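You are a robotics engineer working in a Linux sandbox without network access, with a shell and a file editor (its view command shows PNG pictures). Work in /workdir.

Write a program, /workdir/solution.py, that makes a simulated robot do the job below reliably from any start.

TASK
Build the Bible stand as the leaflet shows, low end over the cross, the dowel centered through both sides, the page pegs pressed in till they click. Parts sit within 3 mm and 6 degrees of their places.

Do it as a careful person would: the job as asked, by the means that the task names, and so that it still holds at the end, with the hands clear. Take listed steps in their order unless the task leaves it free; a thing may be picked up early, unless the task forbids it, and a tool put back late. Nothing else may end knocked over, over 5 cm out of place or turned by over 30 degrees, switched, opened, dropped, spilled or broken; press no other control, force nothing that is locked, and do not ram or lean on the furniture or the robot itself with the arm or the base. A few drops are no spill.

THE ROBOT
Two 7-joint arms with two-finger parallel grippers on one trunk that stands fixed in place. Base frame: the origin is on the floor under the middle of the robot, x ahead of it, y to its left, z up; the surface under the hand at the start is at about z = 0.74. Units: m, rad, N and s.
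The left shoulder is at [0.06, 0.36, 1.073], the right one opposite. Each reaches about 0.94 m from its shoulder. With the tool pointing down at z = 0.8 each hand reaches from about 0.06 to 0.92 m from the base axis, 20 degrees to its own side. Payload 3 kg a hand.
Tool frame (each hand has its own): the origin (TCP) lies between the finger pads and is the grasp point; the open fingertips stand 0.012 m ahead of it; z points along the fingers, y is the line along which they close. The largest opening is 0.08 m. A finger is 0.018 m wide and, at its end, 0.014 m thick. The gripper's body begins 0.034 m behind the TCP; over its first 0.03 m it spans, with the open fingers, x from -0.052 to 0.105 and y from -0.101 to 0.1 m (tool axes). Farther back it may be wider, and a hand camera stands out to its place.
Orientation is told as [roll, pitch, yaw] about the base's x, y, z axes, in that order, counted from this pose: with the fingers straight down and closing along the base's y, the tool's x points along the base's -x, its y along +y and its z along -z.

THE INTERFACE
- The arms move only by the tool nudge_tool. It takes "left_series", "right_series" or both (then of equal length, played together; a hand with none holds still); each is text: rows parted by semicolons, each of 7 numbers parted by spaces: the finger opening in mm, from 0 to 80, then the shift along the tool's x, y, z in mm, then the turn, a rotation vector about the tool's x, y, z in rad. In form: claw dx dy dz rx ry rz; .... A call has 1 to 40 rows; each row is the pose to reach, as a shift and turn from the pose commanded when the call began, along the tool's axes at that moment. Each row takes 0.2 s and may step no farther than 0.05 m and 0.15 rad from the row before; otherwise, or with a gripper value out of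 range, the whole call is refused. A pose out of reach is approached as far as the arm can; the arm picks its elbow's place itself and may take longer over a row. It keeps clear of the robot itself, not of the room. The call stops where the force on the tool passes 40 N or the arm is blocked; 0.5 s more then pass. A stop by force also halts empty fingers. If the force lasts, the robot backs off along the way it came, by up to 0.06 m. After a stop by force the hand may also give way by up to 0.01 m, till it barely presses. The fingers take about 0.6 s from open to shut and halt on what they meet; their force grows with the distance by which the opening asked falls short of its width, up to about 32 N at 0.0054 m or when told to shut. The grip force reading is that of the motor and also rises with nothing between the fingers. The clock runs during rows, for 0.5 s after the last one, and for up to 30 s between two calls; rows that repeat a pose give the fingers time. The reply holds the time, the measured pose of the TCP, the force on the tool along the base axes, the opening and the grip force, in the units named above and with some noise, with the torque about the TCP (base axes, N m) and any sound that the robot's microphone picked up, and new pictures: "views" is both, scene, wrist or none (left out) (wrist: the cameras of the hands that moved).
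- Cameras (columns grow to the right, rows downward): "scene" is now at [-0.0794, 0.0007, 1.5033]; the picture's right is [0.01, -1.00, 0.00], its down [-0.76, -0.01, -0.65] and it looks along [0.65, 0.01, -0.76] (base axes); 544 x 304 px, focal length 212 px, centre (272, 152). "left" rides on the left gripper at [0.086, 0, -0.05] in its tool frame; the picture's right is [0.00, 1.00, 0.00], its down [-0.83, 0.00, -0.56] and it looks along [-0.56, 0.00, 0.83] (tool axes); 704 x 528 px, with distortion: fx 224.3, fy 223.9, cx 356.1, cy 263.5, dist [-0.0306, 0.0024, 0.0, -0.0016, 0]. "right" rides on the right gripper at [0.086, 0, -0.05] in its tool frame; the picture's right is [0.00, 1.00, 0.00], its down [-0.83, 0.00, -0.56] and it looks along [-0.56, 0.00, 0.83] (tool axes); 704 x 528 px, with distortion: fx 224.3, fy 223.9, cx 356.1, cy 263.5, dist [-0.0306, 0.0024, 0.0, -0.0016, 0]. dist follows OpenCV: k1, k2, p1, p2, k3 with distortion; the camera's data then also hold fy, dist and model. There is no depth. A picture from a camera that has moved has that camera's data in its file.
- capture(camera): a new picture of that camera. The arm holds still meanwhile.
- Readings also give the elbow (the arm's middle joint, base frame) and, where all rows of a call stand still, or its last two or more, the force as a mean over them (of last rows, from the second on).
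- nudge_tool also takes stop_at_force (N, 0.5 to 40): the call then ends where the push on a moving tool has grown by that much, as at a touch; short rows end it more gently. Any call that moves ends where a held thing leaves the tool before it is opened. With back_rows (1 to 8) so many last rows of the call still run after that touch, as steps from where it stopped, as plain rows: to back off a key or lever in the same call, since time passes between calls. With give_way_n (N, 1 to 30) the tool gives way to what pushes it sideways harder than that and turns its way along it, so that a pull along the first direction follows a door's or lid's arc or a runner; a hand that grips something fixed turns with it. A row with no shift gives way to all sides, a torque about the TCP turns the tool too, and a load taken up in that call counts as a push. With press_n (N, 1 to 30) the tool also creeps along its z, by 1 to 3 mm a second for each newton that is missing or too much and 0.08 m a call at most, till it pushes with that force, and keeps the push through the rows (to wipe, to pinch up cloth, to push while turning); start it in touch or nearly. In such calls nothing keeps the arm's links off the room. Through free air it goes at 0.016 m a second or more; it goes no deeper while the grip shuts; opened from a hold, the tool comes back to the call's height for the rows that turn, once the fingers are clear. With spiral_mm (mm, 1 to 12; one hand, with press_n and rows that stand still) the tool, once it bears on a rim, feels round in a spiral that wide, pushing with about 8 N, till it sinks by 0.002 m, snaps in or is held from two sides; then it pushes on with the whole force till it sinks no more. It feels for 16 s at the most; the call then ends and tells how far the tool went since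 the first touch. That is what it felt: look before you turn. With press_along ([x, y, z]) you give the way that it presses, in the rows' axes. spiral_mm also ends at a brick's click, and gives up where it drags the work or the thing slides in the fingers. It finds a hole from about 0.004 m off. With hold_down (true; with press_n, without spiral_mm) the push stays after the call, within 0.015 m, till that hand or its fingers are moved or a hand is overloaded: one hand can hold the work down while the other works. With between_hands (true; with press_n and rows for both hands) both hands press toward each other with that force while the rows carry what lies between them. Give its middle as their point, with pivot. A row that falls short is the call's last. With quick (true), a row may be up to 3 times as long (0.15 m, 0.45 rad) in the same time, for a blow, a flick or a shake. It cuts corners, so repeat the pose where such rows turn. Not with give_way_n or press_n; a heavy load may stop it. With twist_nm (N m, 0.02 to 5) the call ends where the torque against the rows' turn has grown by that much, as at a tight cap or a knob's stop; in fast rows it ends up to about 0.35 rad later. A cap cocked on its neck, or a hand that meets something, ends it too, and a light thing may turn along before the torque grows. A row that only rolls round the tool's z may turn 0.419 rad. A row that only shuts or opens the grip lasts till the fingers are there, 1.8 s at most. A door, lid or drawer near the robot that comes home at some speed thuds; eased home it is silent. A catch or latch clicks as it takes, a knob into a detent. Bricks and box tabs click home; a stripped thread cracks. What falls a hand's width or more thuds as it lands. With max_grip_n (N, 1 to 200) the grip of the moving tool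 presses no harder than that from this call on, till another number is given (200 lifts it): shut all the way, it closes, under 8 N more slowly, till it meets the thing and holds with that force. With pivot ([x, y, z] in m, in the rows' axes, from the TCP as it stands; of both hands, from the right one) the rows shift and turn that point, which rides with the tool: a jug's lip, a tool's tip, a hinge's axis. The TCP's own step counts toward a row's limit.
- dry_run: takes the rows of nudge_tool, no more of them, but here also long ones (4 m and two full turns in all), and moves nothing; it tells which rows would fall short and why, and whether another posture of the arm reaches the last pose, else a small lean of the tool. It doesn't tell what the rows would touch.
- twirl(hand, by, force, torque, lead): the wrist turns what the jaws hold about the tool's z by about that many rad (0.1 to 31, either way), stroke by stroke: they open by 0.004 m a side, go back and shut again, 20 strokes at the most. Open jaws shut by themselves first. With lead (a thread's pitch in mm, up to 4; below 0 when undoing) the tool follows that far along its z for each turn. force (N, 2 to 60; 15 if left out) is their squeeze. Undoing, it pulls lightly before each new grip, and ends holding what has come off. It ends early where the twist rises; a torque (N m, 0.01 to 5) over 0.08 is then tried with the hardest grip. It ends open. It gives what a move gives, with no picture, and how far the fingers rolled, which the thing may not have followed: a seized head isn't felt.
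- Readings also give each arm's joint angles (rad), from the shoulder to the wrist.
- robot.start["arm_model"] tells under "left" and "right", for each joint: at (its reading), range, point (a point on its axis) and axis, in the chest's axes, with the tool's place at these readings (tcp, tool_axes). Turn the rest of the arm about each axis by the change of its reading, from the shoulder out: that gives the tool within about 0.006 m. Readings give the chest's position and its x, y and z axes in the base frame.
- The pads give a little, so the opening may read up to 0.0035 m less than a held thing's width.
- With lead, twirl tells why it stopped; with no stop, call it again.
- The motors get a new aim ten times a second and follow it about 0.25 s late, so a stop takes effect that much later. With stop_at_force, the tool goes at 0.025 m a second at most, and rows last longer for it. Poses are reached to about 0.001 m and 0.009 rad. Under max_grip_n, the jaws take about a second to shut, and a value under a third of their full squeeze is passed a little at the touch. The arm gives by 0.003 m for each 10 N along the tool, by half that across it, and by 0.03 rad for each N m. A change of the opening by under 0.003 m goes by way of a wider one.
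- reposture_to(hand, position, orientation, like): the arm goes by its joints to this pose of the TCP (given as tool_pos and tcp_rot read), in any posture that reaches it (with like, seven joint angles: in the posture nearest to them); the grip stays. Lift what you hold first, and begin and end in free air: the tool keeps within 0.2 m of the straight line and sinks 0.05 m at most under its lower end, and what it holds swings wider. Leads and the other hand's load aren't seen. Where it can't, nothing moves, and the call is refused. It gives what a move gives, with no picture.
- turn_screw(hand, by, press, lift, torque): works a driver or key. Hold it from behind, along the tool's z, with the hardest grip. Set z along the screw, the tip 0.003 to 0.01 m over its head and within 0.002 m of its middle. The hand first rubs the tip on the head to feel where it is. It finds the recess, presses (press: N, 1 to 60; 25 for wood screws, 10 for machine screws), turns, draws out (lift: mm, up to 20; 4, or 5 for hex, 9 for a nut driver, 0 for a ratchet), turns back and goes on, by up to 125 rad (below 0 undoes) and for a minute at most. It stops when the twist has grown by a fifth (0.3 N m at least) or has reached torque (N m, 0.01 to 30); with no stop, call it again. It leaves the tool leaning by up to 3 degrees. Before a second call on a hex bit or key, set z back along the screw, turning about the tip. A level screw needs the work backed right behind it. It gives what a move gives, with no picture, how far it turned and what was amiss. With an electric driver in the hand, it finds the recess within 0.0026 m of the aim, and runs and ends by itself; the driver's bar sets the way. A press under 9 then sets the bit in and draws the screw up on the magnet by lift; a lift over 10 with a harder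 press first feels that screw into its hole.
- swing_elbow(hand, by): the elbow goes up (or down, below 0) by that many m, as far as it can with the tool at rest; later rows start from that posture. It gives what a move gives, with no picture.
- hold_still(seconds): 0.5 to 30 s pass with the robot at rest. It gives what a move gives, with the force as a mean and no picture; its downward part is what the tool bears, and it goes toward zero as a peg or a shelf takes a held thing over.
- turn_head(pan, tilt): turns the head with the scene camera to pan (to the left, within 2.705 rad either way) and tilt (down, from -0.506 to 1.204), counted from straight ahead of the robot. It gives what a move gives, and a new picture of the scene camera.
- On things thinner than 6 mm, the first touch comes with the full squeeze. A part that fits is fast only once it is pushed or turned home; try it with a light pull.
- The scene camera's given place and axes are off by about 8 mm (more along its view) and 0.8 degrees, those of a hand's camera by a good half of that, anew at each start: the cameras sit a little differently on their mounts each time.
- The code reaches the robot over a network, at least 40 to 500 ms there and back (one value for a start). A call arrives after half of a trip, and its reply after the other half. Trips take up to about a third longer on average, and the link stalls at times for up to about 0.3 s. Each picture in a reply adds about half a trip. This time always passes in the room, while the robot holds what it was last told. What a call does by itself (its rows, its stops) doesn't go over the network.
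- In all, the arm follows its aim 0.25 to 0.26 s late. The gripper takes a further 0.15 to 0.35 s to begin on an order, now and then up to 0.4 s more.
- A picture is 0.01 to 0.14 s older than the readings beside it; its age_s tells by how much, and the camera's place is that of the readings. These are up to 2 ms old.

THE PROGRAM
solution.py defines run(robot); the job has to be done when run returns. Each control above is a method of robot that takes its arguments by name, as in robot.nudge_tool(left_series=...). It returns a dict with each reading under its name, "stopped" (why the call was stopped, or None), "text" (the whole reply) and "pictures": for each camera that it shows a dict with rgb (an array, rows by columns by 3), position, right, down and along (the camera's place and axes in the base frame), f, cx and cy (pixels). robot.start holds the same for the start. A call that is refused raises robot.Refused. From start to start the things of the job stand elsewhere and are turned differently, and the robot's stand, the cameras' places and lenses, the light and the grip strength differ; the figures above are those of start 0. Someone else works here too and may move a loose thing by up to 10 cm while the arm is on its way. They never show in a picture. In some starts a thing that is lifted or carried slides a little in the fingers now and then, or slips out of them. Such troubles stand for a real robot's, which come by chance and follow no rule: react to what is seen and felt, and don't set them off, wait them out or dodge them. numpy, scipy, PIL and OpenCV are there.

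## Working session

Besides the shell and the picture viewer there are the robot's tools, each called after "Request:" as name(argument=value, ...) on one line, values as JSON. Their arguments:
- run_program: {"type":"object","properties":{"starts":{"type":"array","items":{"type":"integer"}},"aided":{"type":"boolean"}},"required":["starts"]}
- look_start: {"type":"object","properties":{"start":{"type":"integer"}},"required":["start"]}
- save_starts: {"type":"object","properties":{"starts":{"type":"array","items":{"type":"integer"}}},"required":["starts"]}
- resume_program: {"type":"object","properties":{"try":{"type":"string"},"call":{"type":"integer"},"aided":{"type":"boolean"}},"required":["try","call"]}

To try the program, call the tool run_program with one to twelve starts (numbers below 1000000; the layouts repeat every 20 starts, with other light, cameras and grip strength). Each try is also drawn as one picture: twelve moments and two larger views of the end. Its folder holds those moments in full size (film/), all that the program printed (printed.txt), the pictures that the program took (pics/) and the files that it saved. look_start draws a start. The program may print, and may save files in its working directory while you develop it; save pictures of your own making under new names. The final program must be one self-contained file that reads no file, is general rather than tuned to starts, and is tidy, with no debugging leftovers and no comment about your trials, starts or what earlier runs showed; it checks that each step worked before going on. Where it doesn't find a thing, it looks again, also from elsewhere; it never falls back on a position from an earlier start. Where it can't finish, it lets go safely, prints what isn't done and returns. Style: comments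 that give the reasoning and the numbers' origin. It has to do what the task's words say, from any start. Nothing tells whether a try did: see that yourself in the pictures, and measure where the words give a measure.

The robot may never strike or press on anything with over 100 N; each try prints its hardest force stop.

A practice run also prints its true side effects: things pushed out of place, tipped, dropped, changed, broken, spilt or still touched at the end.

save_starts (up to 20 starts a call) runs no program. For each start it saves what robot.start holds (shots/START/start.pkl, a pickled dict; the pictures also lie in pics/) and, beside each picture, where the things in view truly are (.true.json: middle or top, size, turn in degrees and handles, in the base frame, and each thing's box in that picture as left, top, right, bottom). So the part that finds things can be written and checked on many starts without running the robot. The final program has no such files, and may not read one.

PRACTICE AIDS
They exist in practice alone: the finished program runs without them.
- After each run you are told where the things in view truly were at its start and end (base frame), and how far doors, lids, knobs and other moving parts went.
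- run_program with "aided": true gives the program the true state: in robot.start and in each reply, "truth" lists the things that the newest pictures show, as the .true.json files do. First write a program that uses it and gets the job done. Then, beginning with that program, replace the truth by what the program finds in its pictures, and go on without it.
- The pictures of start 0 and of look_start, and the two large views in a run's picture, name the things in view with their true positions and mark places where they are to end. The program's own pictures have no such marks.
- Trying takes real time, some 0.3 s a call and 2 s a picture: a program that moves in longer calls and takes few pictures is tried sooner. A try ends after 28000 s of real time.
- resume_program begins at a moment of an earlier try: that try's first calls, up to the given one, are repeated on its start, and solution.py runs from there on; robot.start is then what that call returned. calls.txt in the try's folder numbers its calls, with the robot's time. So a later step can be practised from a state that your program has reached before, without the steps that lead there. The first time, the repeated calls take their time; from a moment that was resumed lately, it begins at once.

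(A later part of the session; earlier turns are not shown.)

View /workdir/dev/a.png

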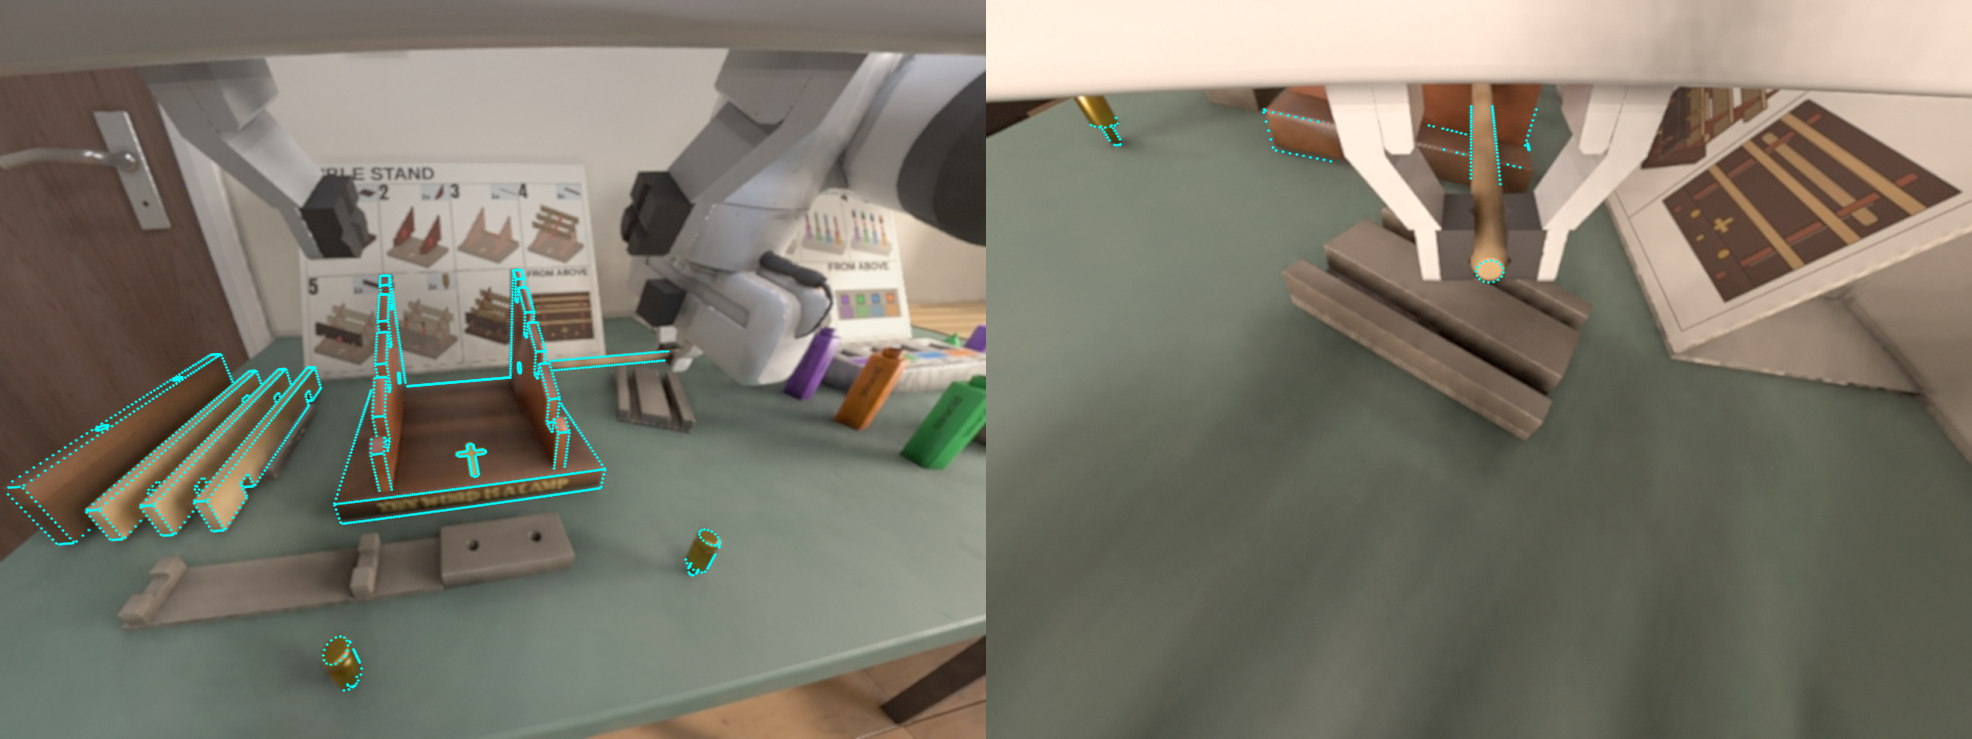

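```bash
cd /workdir && ls -la . src dev && wc -l src/*.py dev/*.py && cat src/a_geom.py src/b_parts.py
```

```text
.:
total 96
drwxr-xr-x  9 agent agent  4096 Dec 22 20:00 .
drwxr-xr-x 22 root  root   4096 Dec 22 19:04 ..
drwxr-xr-x  2 agent agent  4096 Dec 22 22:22 __pycache__
drwxr-xr-x  2 agent agent  4096 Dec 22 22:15 dev
drwxr-xr-x  2 agent agent  4096 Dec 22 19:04 pics
drwxr-xr-x 26 agent agent  4096 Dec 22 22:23 runs
drwxr-xr-x 22 agent agent  4096 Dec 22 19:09 shots
-rw-r--r--  1 agent agent 58326 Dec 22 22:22 solution.py
drwxr-xr-x  2 agent agent  4096 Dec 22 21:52 src
drwxr-xr-x  3 agent agent  4096 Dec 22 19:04 start0

dev:
total 12576
drwxr-xr-x 2 agent agent    4096 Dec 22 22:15 .
drwxr-xr-x 9 agent agent    4096 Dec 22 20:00 ..
-rw-r--r-- 1 agent agent    1444 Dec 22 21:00 P0.pkl
-rw-r--r-- 1 agent agent 1516480 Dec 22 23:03 a.png
-rw-r--r-- 1 agent agent 1268719 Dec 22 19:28 b.png
-rwxr-xr-x 1 agent agent     119 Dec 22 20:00 build.sh
-rw-r--r-- 1 agent agent 2603788 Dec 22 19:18 c.png
-rw-r--r-- 1 agent agent     224 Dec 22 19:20 c0.npy
-rw-r--r-- 1 agent agent     293 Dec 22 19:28 c0.pkl
-rw-r--r-- 1 agent agent    5608 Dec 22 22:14 dv.py
-rw-r--r-- 1 agent agent     944 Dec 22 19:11 e1.py
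-rw-r--r-- 1 agent agent    2607 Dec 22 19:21 e2.py
-rw-r--r-- 1 agent agent    1300 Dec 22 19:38 e3.py
-rw-r--r-- 1 agent agent     946 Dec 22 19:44 e4.py
-rw-r--r-- 1 agent agent    6162 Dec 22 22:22 hook.py
-rw-r--r-- 1 agent agent    2754 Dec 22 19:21 lib0.py
-rw-r--r-- 1 agent agent 3615683 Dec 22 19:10 m_left.png
-rw-r--r-- 1 agent agent 3730727 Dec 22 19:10 m_right.png
-rw-r--r-- 1 agent agent     690 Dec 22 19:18 show.py
-rw-r--r-- 1 agent agent     340 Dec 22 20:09 sv.py
-rw-r--r-- 1 agent agent    1075 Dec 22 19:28 t1.py
-rw-r--r-- 1 agent agent     698 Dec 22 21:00 t10.py
-rw-r--r-- 1 agent agent    1034 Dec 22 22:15 t11.py
-rw-r--r-- 1 agent agent    1298 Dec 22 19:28 t2.py
-rw-r--r-- 1 agent agent     818 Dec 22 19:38 t3.py
-rw-r--r-- 1 agent agent    2593 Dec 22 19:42 t4.py
-rw-r--r-- 1 agent agent    1100 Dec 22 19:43 t5.py
-rw-r--r-- 1 agent agent    1146 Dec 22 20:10 t6.py
-rw-r--r-- 1 agent agent    1771 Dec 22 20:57 t7.py
-rw-r--r-- 1 agent agent     432 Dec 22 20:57 t8.py
-rw-r--r-- 1 agent agent     174 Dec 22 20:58 t9.py
-rw-r--r-- 1 agent agent     660 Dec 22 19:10 tab.py
-rw-r--r-- 1 agent agent    4698 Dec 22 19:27 vis0.py
-rw-r--r-- 1 agent agent    2053 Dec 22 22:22 x1.py
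-rw-r--r-- 1 agent agent     230 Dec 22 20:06 x2.py

src:
total 68
drwxr-xr-x 2 agent agent  4096 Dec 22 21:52 .
drwxr-xr-x 9 agent agent  4096 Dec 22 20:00 ..
-rw-r--r-- 1 agent agent  7544 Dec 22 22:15 a_geom.py
-rw-r--r-- 1 agent agent  5567 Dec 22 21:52 b_parts.py
-rw-r--r-- 1 agent agent 10444 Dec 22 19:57 c_vision.py
-rw-r--r-- 1 agent agent  6683 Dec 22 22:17 d_arms.py
-rw-r--r-- 1 agent agent  4553 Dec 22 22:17 e_world.py
-rw-r--r-- 1 agent agent 15320 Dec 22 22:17 f_task.py
  191 src/a_geom.py
  121 src/b_parts.py
  191 src/c_vision.py
  139 src/d_arms.py
   97 src/e_world.py
  331 src/f_task.py
   87 dev/dv.py
   19 dev/e1.py
   48 dev/e2.py
   21 dev/e3.py
   16 dev/e4.py
   84 dev/hook.py
   51 dev/lib0.py
   15 dev/show.py
    4 dev/sv.py
   22 dev/t1.py
   14 dev/t10.py
   20 dev/t11.py
   27 dev/t2.py
   12 dev/t3.py
   40 dev/t4.py
   16 dev/t5.py
   16 dev/t6.py
   24 dev/t7.py
    7 dev/t8.py
    4 dev/t9.py
   16 dev/tab.py
   82 dev/vis0.py
   35 dev/x1.py
    6 dev/x2.py
 1756 total
from functools import cached_property

import cv2
import numpy as np
from numpy.linalg import inv
from scipy.optimize import least_squares
from scipy.spatial.transform import Rotation

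MM = 1e-3
DEG = np.pi / 180
TABLE = 0.74
X, Y, Z = np.eye(3)


class Trouble(Exception):
    """A step did not work out."""


# --------------------------------------------------------------------------
# Poses are 4 x 4 matrices.
# --------------------------------------------------------------------------

def pose(position=(0, 0, 0), axes=None):
    T = np.eye(4)
    T[:3, 3] = position
    if axes is not None:
        T[:3, :3] = axes
    return T


def shift(x=0.0, y=0.0, z=0.0):
    return pose((x, y, z))


def turn(axis, angle):
    return pose(axes=cv2.Rodrigues(np.asarray(axis, float) * angle)[0])


def twist(six):
    """The pose given by a shift and a rotation vector."""
    return pose(six[:3], cv2.Rodrigues(np.asarray(six[3:], float))[0])


def untwist(T):
    return np.r_[T[:3, 3], Rotation.from_matrix(T[:3, :3]).as_rotvec()]


def apply(T, points):
    return np.asarray(points, float) @ T[:3, :3].T + T[:3, 3]


def unit(v):
    return v / (np.linalg.norm(v, axis=-1, keepdims=True) + 1e-12)


def heading(v):
    return np.arctan2(v[1], v[0])


def wrap(angle):
    return (angle + np.pi) % (2 * np.pi) - np.pi


def apart(A, B):
    """Distance and angle between two poses."""
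    d = untwist(inv(A) @ B)
    return np.linalg.norm(d[:3]), np.linalg.norm(d[3:])


def swing(a, b):
    """The smallest turn that takes direction a to b."""
    return turn(unit(np.cross(a, b)), np.arctan2(np.linalg.norm(np.cross(a, b)), a @ b))


# --------------------------------------------------------------------------
# Shapes: edges to look for, and convex blocks that hide things and may be hit.
# A block is six planes (outward normal, offset).
# --------------------------------------------------------------------------

def block(x0, x1, y0, y1, z0, z1, rise=0.0):
    """A box in mm; its top is z1 at x0 and climbs by `rise` per unit of x."""
    k = np.hypot(1, rise)
    planes = np.array([[-1, 0, 0, x0], [1, 0, 0, -x1], [0, -1, 0, y0], [0, 1, 0, -y1], [0, 0, -1, z0],
                       [-rise / k, 0, 1 / k, (rise * x0 - z1) / k]], float)
    return planes * [1, 1, 1, MM]


def placed(blocks, T):
    return np.asarray(blocks) @ inv(T)


def clearance(points, blocks):
    """Lower bound of the distance of the points from the blocks."""
    if not len(blocks) or not len(points):
        return 1.0
    return (blocks[..., :3] @ points.T + blocks[..., 3:]).max(1).min()


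def hidden(eye, points, blocks, slack=0.4 * MM):
    """Which points the blocks hide from the eye (ray clipping; grazing by `slack` is free)."""
    if not len(blocks):
        return np.zeros(len(points), bool)
    start = (blocks[..., :3] @ eye + blocks[..., 3] + slack)[..., None]
    rate = blocks[..., :3] @ (points - eye).T
    cut = -start / np.where(np.abs(rate) < 1e-12, 1e-12, rate)
    enter = np.where(rate < 0, cut, 0).max(1)
    leave = np.where(rate >= 0, cut, 1).min(1)
    return (enter < leave).any(0)


class Shape:
    """Edge samples of a part in its own frame. Sizes are given in mm."""

    def __init__(self, name, blocks, rounding=0.0):
        self.name, self.blocks, self.rounding = name, np.array(blocks), rounding * MM
        self.samples = np.zeros((0, 4, 3))      # point, tangent, the normals of its two faces
        self.labels = []
        self.rings = np.zeros((0, 3))           # turned parts: height, radius, slope of the outline

    def line(self, a, b, n1, n2, label, step=3.0):
        a, b = np.array(a, float), np.array(b, float)
        length = np.linalg.norm(b - a)
        if length < 4:
            return
        # 1.5 mm from the corners, where edges run together in the picture.
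        share = np.linspace(1.5, length - 1.5, max(3, round(length / step))) / length
        rows = [[(a + (b - a) * s) * MM, (b - a) / length, n1, n2] for s in share]
        self.samples = np.concatenate([self.samples, rows])
        self.labels += [label] * len(rows)

    def loop(self, corners, normal, label, step=3.0):
        """A mark or an opening on one face."""
        for i, a in enumerate(corners):
            self.line(a, corners[(i + 1) % len(corners)], normal, normal, f"{label}{i}", step)

    def circle(self, centre, radius, normal, label, rim=False, count=20):
        """The mouth of a hole, or with `rim` the end of a cylinder."""
        u = unit(np.cross(normal, [0.3, 0.5, 0.8]))
        v = np.cross(normal, u)
        for a in np.arange(count) * 2 * np.pi / count:
            out = u * np.cos(a) + v * np.sin(a)
            row = [(centre + radius * out) * MM, np.cross(normal, out), normal, out if rim else normal]
            self.samples = np.concatenate([self.samples, [row]])
            self.labels.append(label)

    def board(self, outline, thickness, step=3.0):
        """A board cut to an anticlockwise (x, z) outline, with y across it."""
        P = np.array([[x, 0, z] for x, z in outline], float)
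        normals = [np.cross(Y, unit(b - a)) for a, b in zip(P, np.roll(P, -1, 0))]
        h = Y * thickness / 2
        for i, (a, b) in enumerate(zip(P, np.roll(P, -1, 0))):
            self.line(a + h, b + h, normals[i], Y, f"e{i}", step)
            self.line(b - h, a - h, normals[i], -Y, f"e{i}", step)
            self.line(a - h, a + h, normals[i], normals[i - 1], f"c{i}", 1.5)

    @cached_property
    def points(self):
        """Points on the edges and round the rings."""
        around = np.arange(8) * np.pi / 4
        rings = [(r * np.cos(a), r * np.sin(a), z) for z, r, _ in self.rings for a in around]
        return np.r_[self.samples[:, 0], np.reshape(rings, (-1, 3))]

    def edges(self, eye):
        """Points and tangents of the edges that face an eye (in the part's frame), and their labels."""
        point, tangent, n1, n2 = self.samples.transpose(1, 0, 2)
        look = unit(eye - point)
        facing = np.array([(look * n1).sum(1), (look * n2).sum(1)])
        # A rounded edge shows in its middle if both faces are seen, else where the line of sight touches it.
        middle, square = unit(n1 + n2), (n1 * n2).sum(1, keepdims=True)
        touch = unit(np.cross(tangent, look))
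        touch *= np.sign((touch * middle).sum(1, keepdims=True))
        out = np.where(facing.min(0)[:, None] > 0.05, middle, touch)
        convex = (np.cross(n1, n2) * tangent).sum(1, keepdims=True) > 0.1
        point = point + convex * self.rounding * (out - (n1 + n2) / (1 + square))
        keep = facing.max(0) > 0.12
        point, tangent, labels = point[keep], tangent[keep], np.array(self.labels)[keep]
        if not len(self.rings):
            keep = ~hidden(eye, point, self.blocks)
            return point[keep], tangent[keep], labels[keep]
        # The outline of a turned part is where the line of sight touches each ring.
        z, r, slope = self.rings.T
        cos = (r + slope * (eye[2] - z)) / max(np.hypot(eye[0], eye[1]), 1e-6)
        seen = np.abs(cos) < 0.95
        for side in (-1, 1):
            a = heading(eye) + side * np.arccos(cos[seen])
            out = np.c_[np.cos(a), np.sin(a), 0 * a]
            point = np.r_[point, out * r[seen, None] + Z * z[seen, None]]
            tangent = np.r_[tangent, unit(out * slope[seen, None] + Z)]
            labels = np.r_[labels, ["outline"] * seen.sum()]
        keep = ~hidden(eye, point, self.blocks, slack=1.5 * MM)
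        return point[keep], tangent[keep], labels[keep]


# --------------------------------------------------------------------------
# The kit, in mm, measured in close pictures.
# --------------------------------------------------------------------------

SLOT_Y = 65.0           # the sides stand this far from the middle of the plinth
TAB = 13.5              # the tab under a side
NOTCHES = (-58.0, -18.0, 20.0, 58.0)    # along a side: the ledge's, then the three rails'
NOTCH_DEPTH = 18.0      # under the sloped edge
LAP = 14.0              # depth of the notches in a rail and in the ledge
HOLE = np.array([36.0, 0.0, 33.5])      # the dowel's hole in a side
PEG_Y = 40.0            # the holes in the ledge
PIN = 10.0


def slope_top(x):
    """Height of a side's sloped edge over its shoulders."""
    return 80.6 + 0.6 * x


def make_plinth():
    """Origin in the middle of the top, x away from the cross."""
    s = Shape("plinth", [block(-80, 80, -100, 100, -21.2, 0)], 1.2)
    s.board([(-80, -21.2), (80, -21.2), (80, 0), (-80, 0)], 200, step=4)
    for y in (-SLOT_Y, SLOT_Y):
        s.loop([(-45.6, y - 5, 0), (45.6, y - 5, 0), (45.6, y + 5, 0), (-45.6, y + 5, 0)], Z, f"slot{y:+.0f}_")
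    half = [(-70.8, 2.6), (-47.5, 2.6), (-47.5, 11.7), (-42.3, 11.7), (-42.3, 2.6), (-33.5, 2.6)]
    s.loop([(x, y, 0.7) for x, y in half] + [(x, -y, 0.7) for x, y in half[::-1]], Z, "cross", step=1.5)
    return s


def make_side():
    """Origin between the shoulders, x toward the high end."""
    outline = [(-75, 0), (-45, 0), (-45, -TAB), (45, -TAB), (45, 0), (75, 0), (75, slope_top(75))]
    blocks, right = [block(-45, 45, -4.5, 4.5, -TAB, 1)], 75
    for x in NOTCHES[::-1]:
        half = 6.35 if x == NOTCHES[0] else 4.85
        a, b, floor = x + half, x - half, slope_top(x) - NOTCH_DEPTH
        outline += [(a, slope_top(a)), (a, floor), (b, floor), (b, slope_top(b))]
        blocks += [block(a, right, -4.5, 4.5, 0, slope_top(a), 0.6), block(b - 1, a + 1, -4.5, 4.5, 0, floor)]
        right = b
    s = Shape("side", blocks + [block(-75, right, -4.5, 4.5, 0, slope_top(-75), 0.6)], 0.8)
    s.board(outline + [(-75, slope_top(-75))], 9)
    for side in (-1, 1):
        s.circle(HOLE + side * 4.5 * Y, 5.6, side * Y, "hole")
    return s


def make_bar(name, height, thickness):
    """A rail or the ledge. Origin in the middle of the top, x along it."""
    h, low, lap = thickness / 2, -height, LAP - height
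    s = Shape(name, [block(-100, 100, -h, h, lap, 0)] +
              [block(a, b, -h, h, low, lap + 1) for a, b in ((-100, -70.2), (-59.8, 59.8), (70.2, 100))], 0.8)
    s.board([(-100, low), (-70.2, low), (-70.2, lap), (-59.8, lap), (-59.8, low), (59.8, low), (59.8, lap),
             (70.2, lap), (70.2, low), (100, low), (100, 0), (-100, 0)], thickness, step=4)
    s.height, s.thickness = height, thickness
    return s


def make_ledge():
    s = make_bar("ledge", 54, 12)
    for x in (-PEG_Y, PEG_Y):
        s.circle(X * x, 3.3, Z, f"hole{x:+.0f}")
    return s


def make_dowel():
    """Origin in the middle, z along it."""
    s = Shape("dowel", [block(-5, 5, -5, 5, -90, 90)])
    s.rings = np.array([(z * MM, 5 * MM, 0) for z in np.linspace(-85, 85, 58)])
    for end in (-1, 1):
        s.circle(Z * 90 * end, 3.5, Z * end, f"end{end}", rim=True, count=16)
    return s


def make_peg():
    """Origin at the shoulder over the pin, z toward the knob."""
    s = Shape("peg", [block(-5.7, 5.7, -5.7, 5.7, 0, 25), block(-2.2, 2.2, -2.2, 2.2, -PIN, 1)])
    s.rings = np.array([(z * MM, 5.75 * MM, 0) for z in np.linspace(1.5, 15, 10)] +
                       [(z * MM, 2.25 * MM, 0) for z in np.linspace(-8, -1.5, 6)] +
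                       [(z * MM, 5.75 * MM, 0) for z in (21.5, 22.5)])
    s.circle(Z * 0.0, 5.75, -Z, "shoulder", rim=True, count=16)
    s.circle(Z * -PIN, 1.6, -Z, "tip", rim=True, count=10)
    s.circle(Z * 24.3, 5.0, Z, "top", rim=True, count=16)
    return s


PLINTH, SIDE, RAIL, LEDGE = make_plinth(), make_side(), make_bar("rail", 30, 9), make_ledge()
DOWEL, PEG = make_dowel(), make_peg()


# --------------------------------------------------------------------------
# The hand, in its tool frame: the given sizes, filled in from pictures of it.
# --------------------------------------------------------------------------

DOWN = pose(axes=np.diag([-1.0, 1.0, -1.0]))    # the tool at roll = pitch = yaw = 0
LENS = pose((0.086, 0, -0.05), [[0, -0.8268, -0.5625], [1, 0, 0], [0, -0.5625, 0.8268]])
LENS_ELEVATION = np.arctan2(0.8268, 0.5625)     # how far below the horizon the camera then looks
CAMERA_BOXES = [3, 4]
GROOVE = 4 * MM         # a shallow groove crosses the pads this far ahead of the TCP


def hand_boxes(opening):
    """Boxes in mm: body, flange, rear box, camera, its stalk, wrist, then each finger in four steps."""
    boxes = [(-22, 22, -103, 103, -108, -34), (-31, 31, -35, 35, -110, -60), (-53, -25, -18, 18, -82, -42),
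             (74, 112, -16, 16, -84, -47), (30, 85, -6, 6, -98, -72), (-46, 46, -92, 92, -150, -108),
             (-48, 48, -48, 48, -260, -150)]
    h = opening / 2
    for x, inner, outer, z0, z1 in ((9, 0, 14.5, -7, 11.5), (10, 5, 20, -14, -7), (10.5, 9, 24, -19, -14),
                                    (11, 12, 26.5, -34, -19)):
        boxes += [(-x, x, h + inner, h + outer, z0, z1), (-x, x, -h - outer, -h - inner, z0, z1)]
    return boxes


def hand_blocks(opening):
    return np.array([block(*b) for b in hand_boxes(opening)])


def hand_corners(opening):
    return np.array([(b[i], b[j], b[k]) for b in hand_boxes(opening) for i in (0, 1) for j in (2, 3) for k in (4, 5)]) * MM
```

```bash
cd /workdir && cat src/c_vision.py src/d_arms.py
```

```text
# --------------------------------------------------------------------------
# Seeing: the known shapes are fitted to the edges in the pictures.
# --------------------------------------------------------------------------

class View:
    """A picture, the pose of its camera, and what of the hands is in its way."""

    def __init__(self, picture, nominal, mount, blockers):
        self.nominal, self.eye, self.blockers = nominal, nominal @ mount, blockers
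        self.focal = np.array([picture["f"], picture.get("fy", picture["f"])])
        self.centre = np.array([picture["cx"], picture["cy"]]) - 0.5     # given from the corner of a pixel
        self.dist = np.array(picture.get("dist", np.zeros(5)), float)
        self.rgb = np.ascontiguousarray(picture["rgb"], np.uint8)
        self.image = cv2.GaussianBlur(self.rgb.astype(np.float32), (0, 0), 0.6)

    def pixels(self, points):
        """Pixels of points in the camera's frame, by OpenCV's lens model."""
        depth = np.maximum(points[..., 2], 1e-3)
        x, y = np.clip(points[..., 0] / depth, -2.2, 2.2), np.clip(points[..., 1] / depth, -2.2, 2.2)
        k1, k2, p1, p2, k3 = self.dist
        r2 = x * x + y * y
        g = 1 + r2 * (k1 + r2 * (k2 + r2 * k3))
        return np.stack([x * g + 2 * p1 * x * y + p2 * (r2 + 2 * x * x),
                         y * g + p1 * (r2 + 2 * y * y) + 2 * p2 * x * y], -1) * self.focal + self.centre

    def project(self, points):
        return self.pixels(apply(inv(self.eye), points))

    def rays(self, uv):
        """Directions in the camera's frame."""
        flat = (np.asarray(uv, float).reshape(-1, 1, 2) - self.centre) / self.focal
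        flat = cv2.undistortPointsIter(flat, np.eye(3), self.dist, None, None, (cv2.TERM_CRITERIA_COUNT, 10, 0))[:, 0]
        return unit(np.c_[flat, np.ones(len(flat))])

    def free(self):
        """The pixels that no hand covers, worked out in squares of 8 pixels."""
        rows, columns = self.rgb.shape[:2]
        uv = np.stack(np.meshgrid(np.arange(4, columns, 8), np.arange(4, rows, 8)), -1)
        covered = hidden(self.eye[:3, 3], apply(self.eye, self.rays(uv)), self.blockers, slack=-2 * MM)
        covered = cv2.dilate(covered.reshape(uv.shape[:2]).astype(np.uint8), np.ones((3, 3)))
        return cv2.resize(covered, (columns, rows), interpolation=cv2.INTER_NEAREST) == 0

    def inside(self, uv, margin=5):
        rows, columns = self.image.shape[:2]
        return ((uv > margin) & (uv < [columns - margin, rows - margin])).all(-1)

    def edge_strength(self, uv, normal, reach):
        """Colour change per pixel along each normal, in half pixels from -reach to reach, and the brightness."""
        steps = np.arange(-2 * reach - 1, 2 * reach + 2) * 0.5
        along = normal[:, ::-1] * [1, -1]
        colour = 0
        for t in (-1.2, 0, 1.2):
            at = ((uv + t * along)[:, None] + steps[:, None] * normal[:, None]).astype(np.float32)
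            colour += cv2.remap(self.image, at, None, cv2.INTER_CUBIC, borderMode=cv2.BORDER_REPLICATE) / 3
        return np.linalg.norm(colour[:, 2:] - colour[:, :-2], axis=2), colour[:, 1:-1].mean(2)


class Sight:
    """One shape in one view. `place(x)` is its pose, and `eye(x)` the camera's, for the unknowns x."""

    def __init__(self, view, shape, place, blockers=(), eye=None):
        self.view, self.shape, self.place = view, shape, place
        self.eye = eye or (lambda x: view.eye)
        self.blockers = np.concatenate([view.blockers, np.reshape(blockers, (-1, 6, 4))])

    def measure(self, x, reach):
        """For the visible edge samples: how they move with x, and the edges found within `reach` pixels."""
        T, eye = self.place(x), self.eye(x)
        point, tangent, label = self.shape.edges(apply(inv(T), eye[:3, 3]))
        to_camera = inv(eye) @ T
        uv = self.view.pixels(apply(to_camera, point))
        along = self.view.pixels(apply(to_camera, point + MM * tangent)) - uv
        keep = self.view.inside(uv) & (np.linalg.norm(along, axis=1) > 0.2)
        keep[keep] = ~hidden(eye[:3, 3], apply(T, point[keep]), self.blockers, slack=-0.7 * MM)
        self.uv, self.label, point = uv[keep], label[keep], point[keep]
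        self.point = point
        self.normal = unit(along[keep])[:, ::-1] * [1, -1]
        if not keep.any():
            return np.zeros((0, len(x))), np.zeros((0, 4 * reach + 1)), np.zeros((0, 4 * reach + 1))
        moved = [self.view.pixels(apply(inv(self.eye(x + d)) @ self.place(x + d), point)) for d in 1e-5 * np.eye(len(x))]
        rates = ((np.array(moved) - self.uv) * self.normal).sum(2).T / 1e-5
        return (rates, *self.view.edge_strength(self.uv, self.normal, reach))


def find_peaks(strength, brightness):
    """Place (pixels from the middle) and quality (0 to 1) of each peak of the edge strength."""
    left, mid, right = strength[:, :-2], strength[:, 1:-1], strength[:, 2:]
    fine = 0.5 * (left - right) / np.minimum(left - 2 * mid + right, -1e-6)
    place = (np.arange(mid.shape[1]) - mid.shape[1] // 2 + np.clip(fine, -0.5, 0.5)) * 0.5
    # Grain and wood figure give about 1.5 levels a pixel, more where it is bright.
    floor = 2.5 + 0.03 * brightness[:, 1:-1]
    return place, np.where((mid > left) & (mid >= right), mid ** 2 / (mid ** 2 + floor ** 2), 0)


class Fit:
    """Finds the unknowns x that lay the sights' edges on the pictures' edges.

    `spread` is the standard deviation of x known beforehand. A random search over
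    that range picks the right edges, then least squares gives a fraction of a pixel.
    `support` is the share of the visible edge length that was found.
    """

    def __init__(self, sights, spread, search=True):
        self.sights, self.spread = sights, np.array(spread, float)
        self.x = np.zeros(len(self.spread))
        self.support, self.count, self.error = 0.0, 0, self.spread
        if not self.measure(2):
            return
        if search:
            self.search()
        for width in (1.5, 0.8, 0.6):
            if self.measure(4):
                self.refine(width)

    def measure(self, reach):
        self.rates, strength, brightness = map(np.concatenate, zip(*(s.measure(self.x, reach) for s in self.sights)))
        self.count = len(self.rates)
        if self.count >= 8:
            self.place, self.quality = find_peaks(strength, brightness)
        return self.count >= 8

    def search(self):
        reach = int(np.clip(2.5 * np.percentile(np.linalg.norm(self.rates * self.spread, axis=1), 85) + 2, 4, 40))
        self.measure(reach)
        some = slice(None, None, max(1, self.count // 350))
        rates, quality = self.rates[some], np.pad(self.quality[some], ((0, 0), (6, 6)))
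        row, middle = np.arange(len(rates)), quality.shape[1] // 2
        random = np.random.default_rng(0)
        # Later rounds try near the best guesses, in steps shaped by what moves the edges.
        step = np.linalg.cholesky(np.linalg.inv(rates.T @ rates / len(rates) + np.diag(4 / self.spread ** 2)))
        guesses = random.normal(size=(4000, len(self.x))) * self.spread
        for width in (max(reach / 8, 1.5), max(reach / 14, 1.1), 1.0, 0.7):
            blur = np.exp(-0.5 * (np.arange(-15, 16) * 0.5 / width) ** 2)
            table = np.minimum(cv2.filter2D(quality, -1, blur[None], borderType=cv2.BORDER_CONSTANT), 1)
            index = np.clip(np.rint(2 * guesses @ rates.T).astype(int) + middle, 0, 2 * middle)
            score = table[row, index].mean(1) - 0.004 * ((guesses / self.spread) ** 2).sum(1)
            best = guesses[np.argsort(-score)[:60]]
            near = np.repeat(best, 40, 0)
            guesses = np.r_[best, near + 0.8 * width * random.normal(size=near.shape) @ step.T]
        self.x = self.x + best[0]

    def refine(self, width):
        row, step = np.arange(self.count), np.zeros(len(self.x))
        for _ in range(6):
            miss = self.place - (self.rates @ step)[:, None]
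            weight = self.quality * np.exp(-0.5 * (miss / width) ** 2)
            pick = weight.argmax(1)
            self.miss, self.weight = miss[row, pick], weight[row, pick]
            # Neighbouring samples err together, so each counts as if good to 1 pixel only.
            normal = (self.rates.T * self.weight) @ self.rates + np.diag(1 / self.spread ** 2)
            pull = self.rates.T @ (self.weight * self.miss) - (self.x + step) / self.spread ** 2
            step = step + np.linalg.solve(normal, pull)
        self.x = self.x + step
        self.covariance = np.linalg.inv(normal)
        self.error = np.sqrt(np.diag(self.covariance))
        self.support = self.weight.mean()


def calibrate(views):
    """How a hand's camera sits on its mount, from points matched between its pictures.

    The two rays to one point must meet. The views are turned far against each other,
    which tells all six numbers of the mount to about 0.2 mm and 0.5 mrad.
    """
    sift = cv2.SIFT_create(contrastThreshold=0.015, enable_precise_upscale=True)
    features = []
    for view in views:
        points, marks = sift.detectAndCompute(cv2.cvtColor(view.rgb, cv2.COLOR_RGB2GRAY), view.free().astype(np.uint8))
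        features.append((view.rays(cv2.KeyPoint_convert(points)), marks) if len(points) > 1 else None)
    pairs = [(i, j, features[i][0][a.queryIdx], features[j][0][a.trainIdx])
             for i in range(len(views)) for j in range(i) if features[i] and features[j]
             for a, b in cv2.BFMatcher().knnMatch(features[i][1], features[j][1], k=2) if a.distance < 0.75 * b.distance]
    if len(pairs) < 50:
        raise Trouble("the pictures have too little in common to check the camera")
    first, second, ray1, ray2 = map(np.array, zip(*pairs))
    nominal = np.array([view.nominal for view in views])

    def misses(x, keep):
        eyes = nominal @ twist(x)
        a, b = eyes[first[keep]], eyes[second[keep]]
        u, v = np.einsum("nij,nj->ni", a[:, :3, :3], ray1[keep]), np.einsum("nij,nj->ni", b[:, :3, :3], ray2[keep])
        across_u, across_v = np.cross(a[:, :3, 3] - b[:, :3, 3], u), np.cross(a[:, :3, 3] - b[:, :3, 3], v)
        return views[0].focal[0] * (u * across_v).sum(1) / np.sqrt((across_u ** 2 + across_v ** 2).sum(1))

    x = np.zeros(6)
    for pixels in (10, 3, 1.2):
        keep = np.abs(misses(x, slice(None))) < pixels
        x = least_squares(misses, x, loss="cauchy", f_scale=pixels / 3, x_scale=0.01, args=(keep,)).x
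    return twist(x)


# --------------------------------------------------------------------------
# Moving an arm.
# --------------------------------------------------------------------------

def hand_pose(position, yaw=0.0, pitch=0.0, roll=0.0):
    return pose(position, Rotation.from_euler("xyz", [roll, pitch, yaw]).as_matrix()) @ DOWN


def hand_angles(tool):
    """Yaw, pitch and roll."""
    return Rotation.from_matrix((tool @ DOWN)[:3, :3]).as_euler("xyz")[::-1]


def eye_pose(position, yaw, elevation):
    """The tool's pose that puts its camera at this position, looking so far below the horizon."""
    axes = hand_pose((0, 0, 0), yaw, elevation - LENS_ELEVATION)
    return shift(*(position - apply(axes, LENS[:3, 3]))) @ axes


def raised(T, height):
    return shift(z=max(0.0, height - T[2, 3])) @ T


class Arm:
    """Moves are worked out from the measured pose, so errors do not add up."""

    def __init__(self, robot, name):
        self.robot, self.name = robot, name
        self.sign = 1 if name == "left" else -1
        self.opening = 80.0
        self.mount, self.offsets = np.eye(4), []
        self.part, self.grip = None, None       # what it holds, and the pose of that in the tool's frame
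        self.read(robot.start)

    def read(self, reply):
        self.tool = hand_pose(reply[self.name + "_tool_pos"], *reply[self.name + "_tcp_rot"][::-1])
        self.width = reply[self.name + "_gripper_width"] / MM
        self.force = np.array(reply.get(self.name + "_mean force") or reply[self.name + "_wrist_force"])
        self.text = reply.get("text") or ""
        if self.part:
            self.part.pose = self.tool @ self.grip

    def play(self, poses, **options):
        """Runs one row for each pose; returns why it stopped early, or None."""
        for first in range(0, len(poses), 40):
            rows = [untwist(inv(self.tool) @ T) / [MM, MM, MM, 1, 1, 1] for T in poses[first:first + 40]]
            series = "; ".join(f"{self.opening:.1f} " + " ".join(f"{v:.4f}" for v in row) for row in rows)
            reply = self.robot.nudge_tool(**{self.name + "_series": series}, views="none", **options)
            self.read(reply)
            if self.part and self.width < 2:
                part, self.part = self.part, None
                raise Trouble(f"the {part.shape.name} slipped out of the fingers")
            if reply["stopped"]:
                return reply["stopped"]
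        return None

    def path(self, goals, pace):
        """Straight lines through the goals. The yaw is swept as a number, so the wrist never winds up."""
        poses, start = [], self.tool
        for goal in goals:
            a, b = np.r_[start[:3, 3], hand_angles(start)], np.r_[goal[:3, 3], hand_angles(goal)]
            count = int(max(np.linalg.norm(b[:3] - a[:3]) / pace, np.abs(b[3:] - a[3:]).sum() / 0.13)) + 1
            poses += [hand_pose(row[:3], *row[3:]) for row in np.linspace(a, b, count + 1)[1:]]
            start = goal
        return poses

    def move(self, *goals, pace=45 * MM):
        """Through free air; the last pose is repeated till the arm, which lags by 0.25 s, is at rest."""
        poses = self.path(goals, pace)
        stopped = self.play(poses + poses[-1:] * 2)
        if stopped or apart(self.tool, goals[-1])[0] > 8 * MM:
            raise Trouble(f"the {self.name} arm did not get where it should: {stopped or 'out of reach'}")

    def travel(self, goal, height):
        """Up to a height that clears the table's things, across, and down."""
        self.move(raised(self.tool, height), raised(goal, height), goal)

    def settle(self, goal, tip=(0, 0, 0), way=Z, tolerance=0.35 * MM):
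        """Brings a point that rides with the tool onto the line through its goal along `way`.

        The arm answers in steps of about 1 mm and 9 mrad, so this corrects by a share of
        the measured error till that is small, and leaves the turn alone once it is within a step.
        """
        for attempt in range(14):
            miss = apply(goal, tip) - apply(self.tool, tip)
            angles = untwist(inv(self.tool) @ goal)[3:]
            angles[np.abs(angles) < (0.005 if attempt < 8 else 0.009)] = 0
            along = miss @ way
            if not angles.any() and abs(along) < 1.2 * MM and np.linalg.norm(miss - along * way) < tolerance * (1 + attempt / 10):
                return
            share = 1.0 if np.linalg.norm(miss) > 2 * MM else 0.6
            aim = shift(*share * miss) @ self.tool @ shift(*tip) @ twist(np.r_[0, 0, 0, 0.8 * angles]) @ inv(shift(*tip))
            self.play(self.path([aim], 10 * MM) + [aim])

    def slide(self, vector, pace, force):
        """A straight move that ends at a touch; returns whether it did.

        A stop takes 0.25 s, and the arm pushes 3 N harder for each mm it goes on,
        so where a touch is likely the pace (m a row) should be about 1 mm.
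        """
        count = int(np.linalg.norm(vector) / pace) + 1
        poses = [shift(*vector * min(1, k / count)) @ self.tool for k in range(1, count + 3)]
        return self.play(poses, stop_at_force=force) is not None

    def fingers(self, opening):
        self.opening = opening
        self.play([self.tool] * 4)

    def hold(self, part):
        """The closing fingers bring a part's middle between them, and lay it against their pads."""
        grip = inv(self.tool) @ part.pose
        if len(part.shape.rings):
            axis = grip[:3, 2]
            nearest = grip[:3, 3] - axis * (axis @ grip[:3, 3])
            square = shift(*nearest * [1, 0, 1]) @ swing(axis, axis * [1, 0, 1]) @ shift(*-nearest)
        else:
            normal = grip[:3, 1]
            square = swing(normal, normal * Y) @ shift(*-normal * (normal @ grip[:3, 3]))
        self.part, self.grip = part, square @ grip
        part.pose = self.tool @ self.grip

    def blocks(self):
        return placed(hand_blocks(self.width), self.tool)

    def remount(self, mount, views):
        self.mount = mount
        for view in views:
            view.eye = view.nominal @ mount

    def capture(self, other):
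        """A picture's camera data are steadier than the readings, but lie beside them by a fixed offset."""
        picture = self.robot.capture(camera=self.name)["pictures"][self.name]
        axes = Rotation.from_matrix(np.c_[picture["right"], picture["down"], picture["along"]]).as_matrix()
        self.offsets.append(picture["position"] - apply(self.tool, LENS[:3, 3]))
        nominal = pose(picture["position"] - np.mean(self.offsets, 0), axes)
        own = np.delete(self.blocks(), CAMERA_BOXES, 0)
        return View(picture, nominal, self.mount, np.concatenate([own, other.blocks()]))
```

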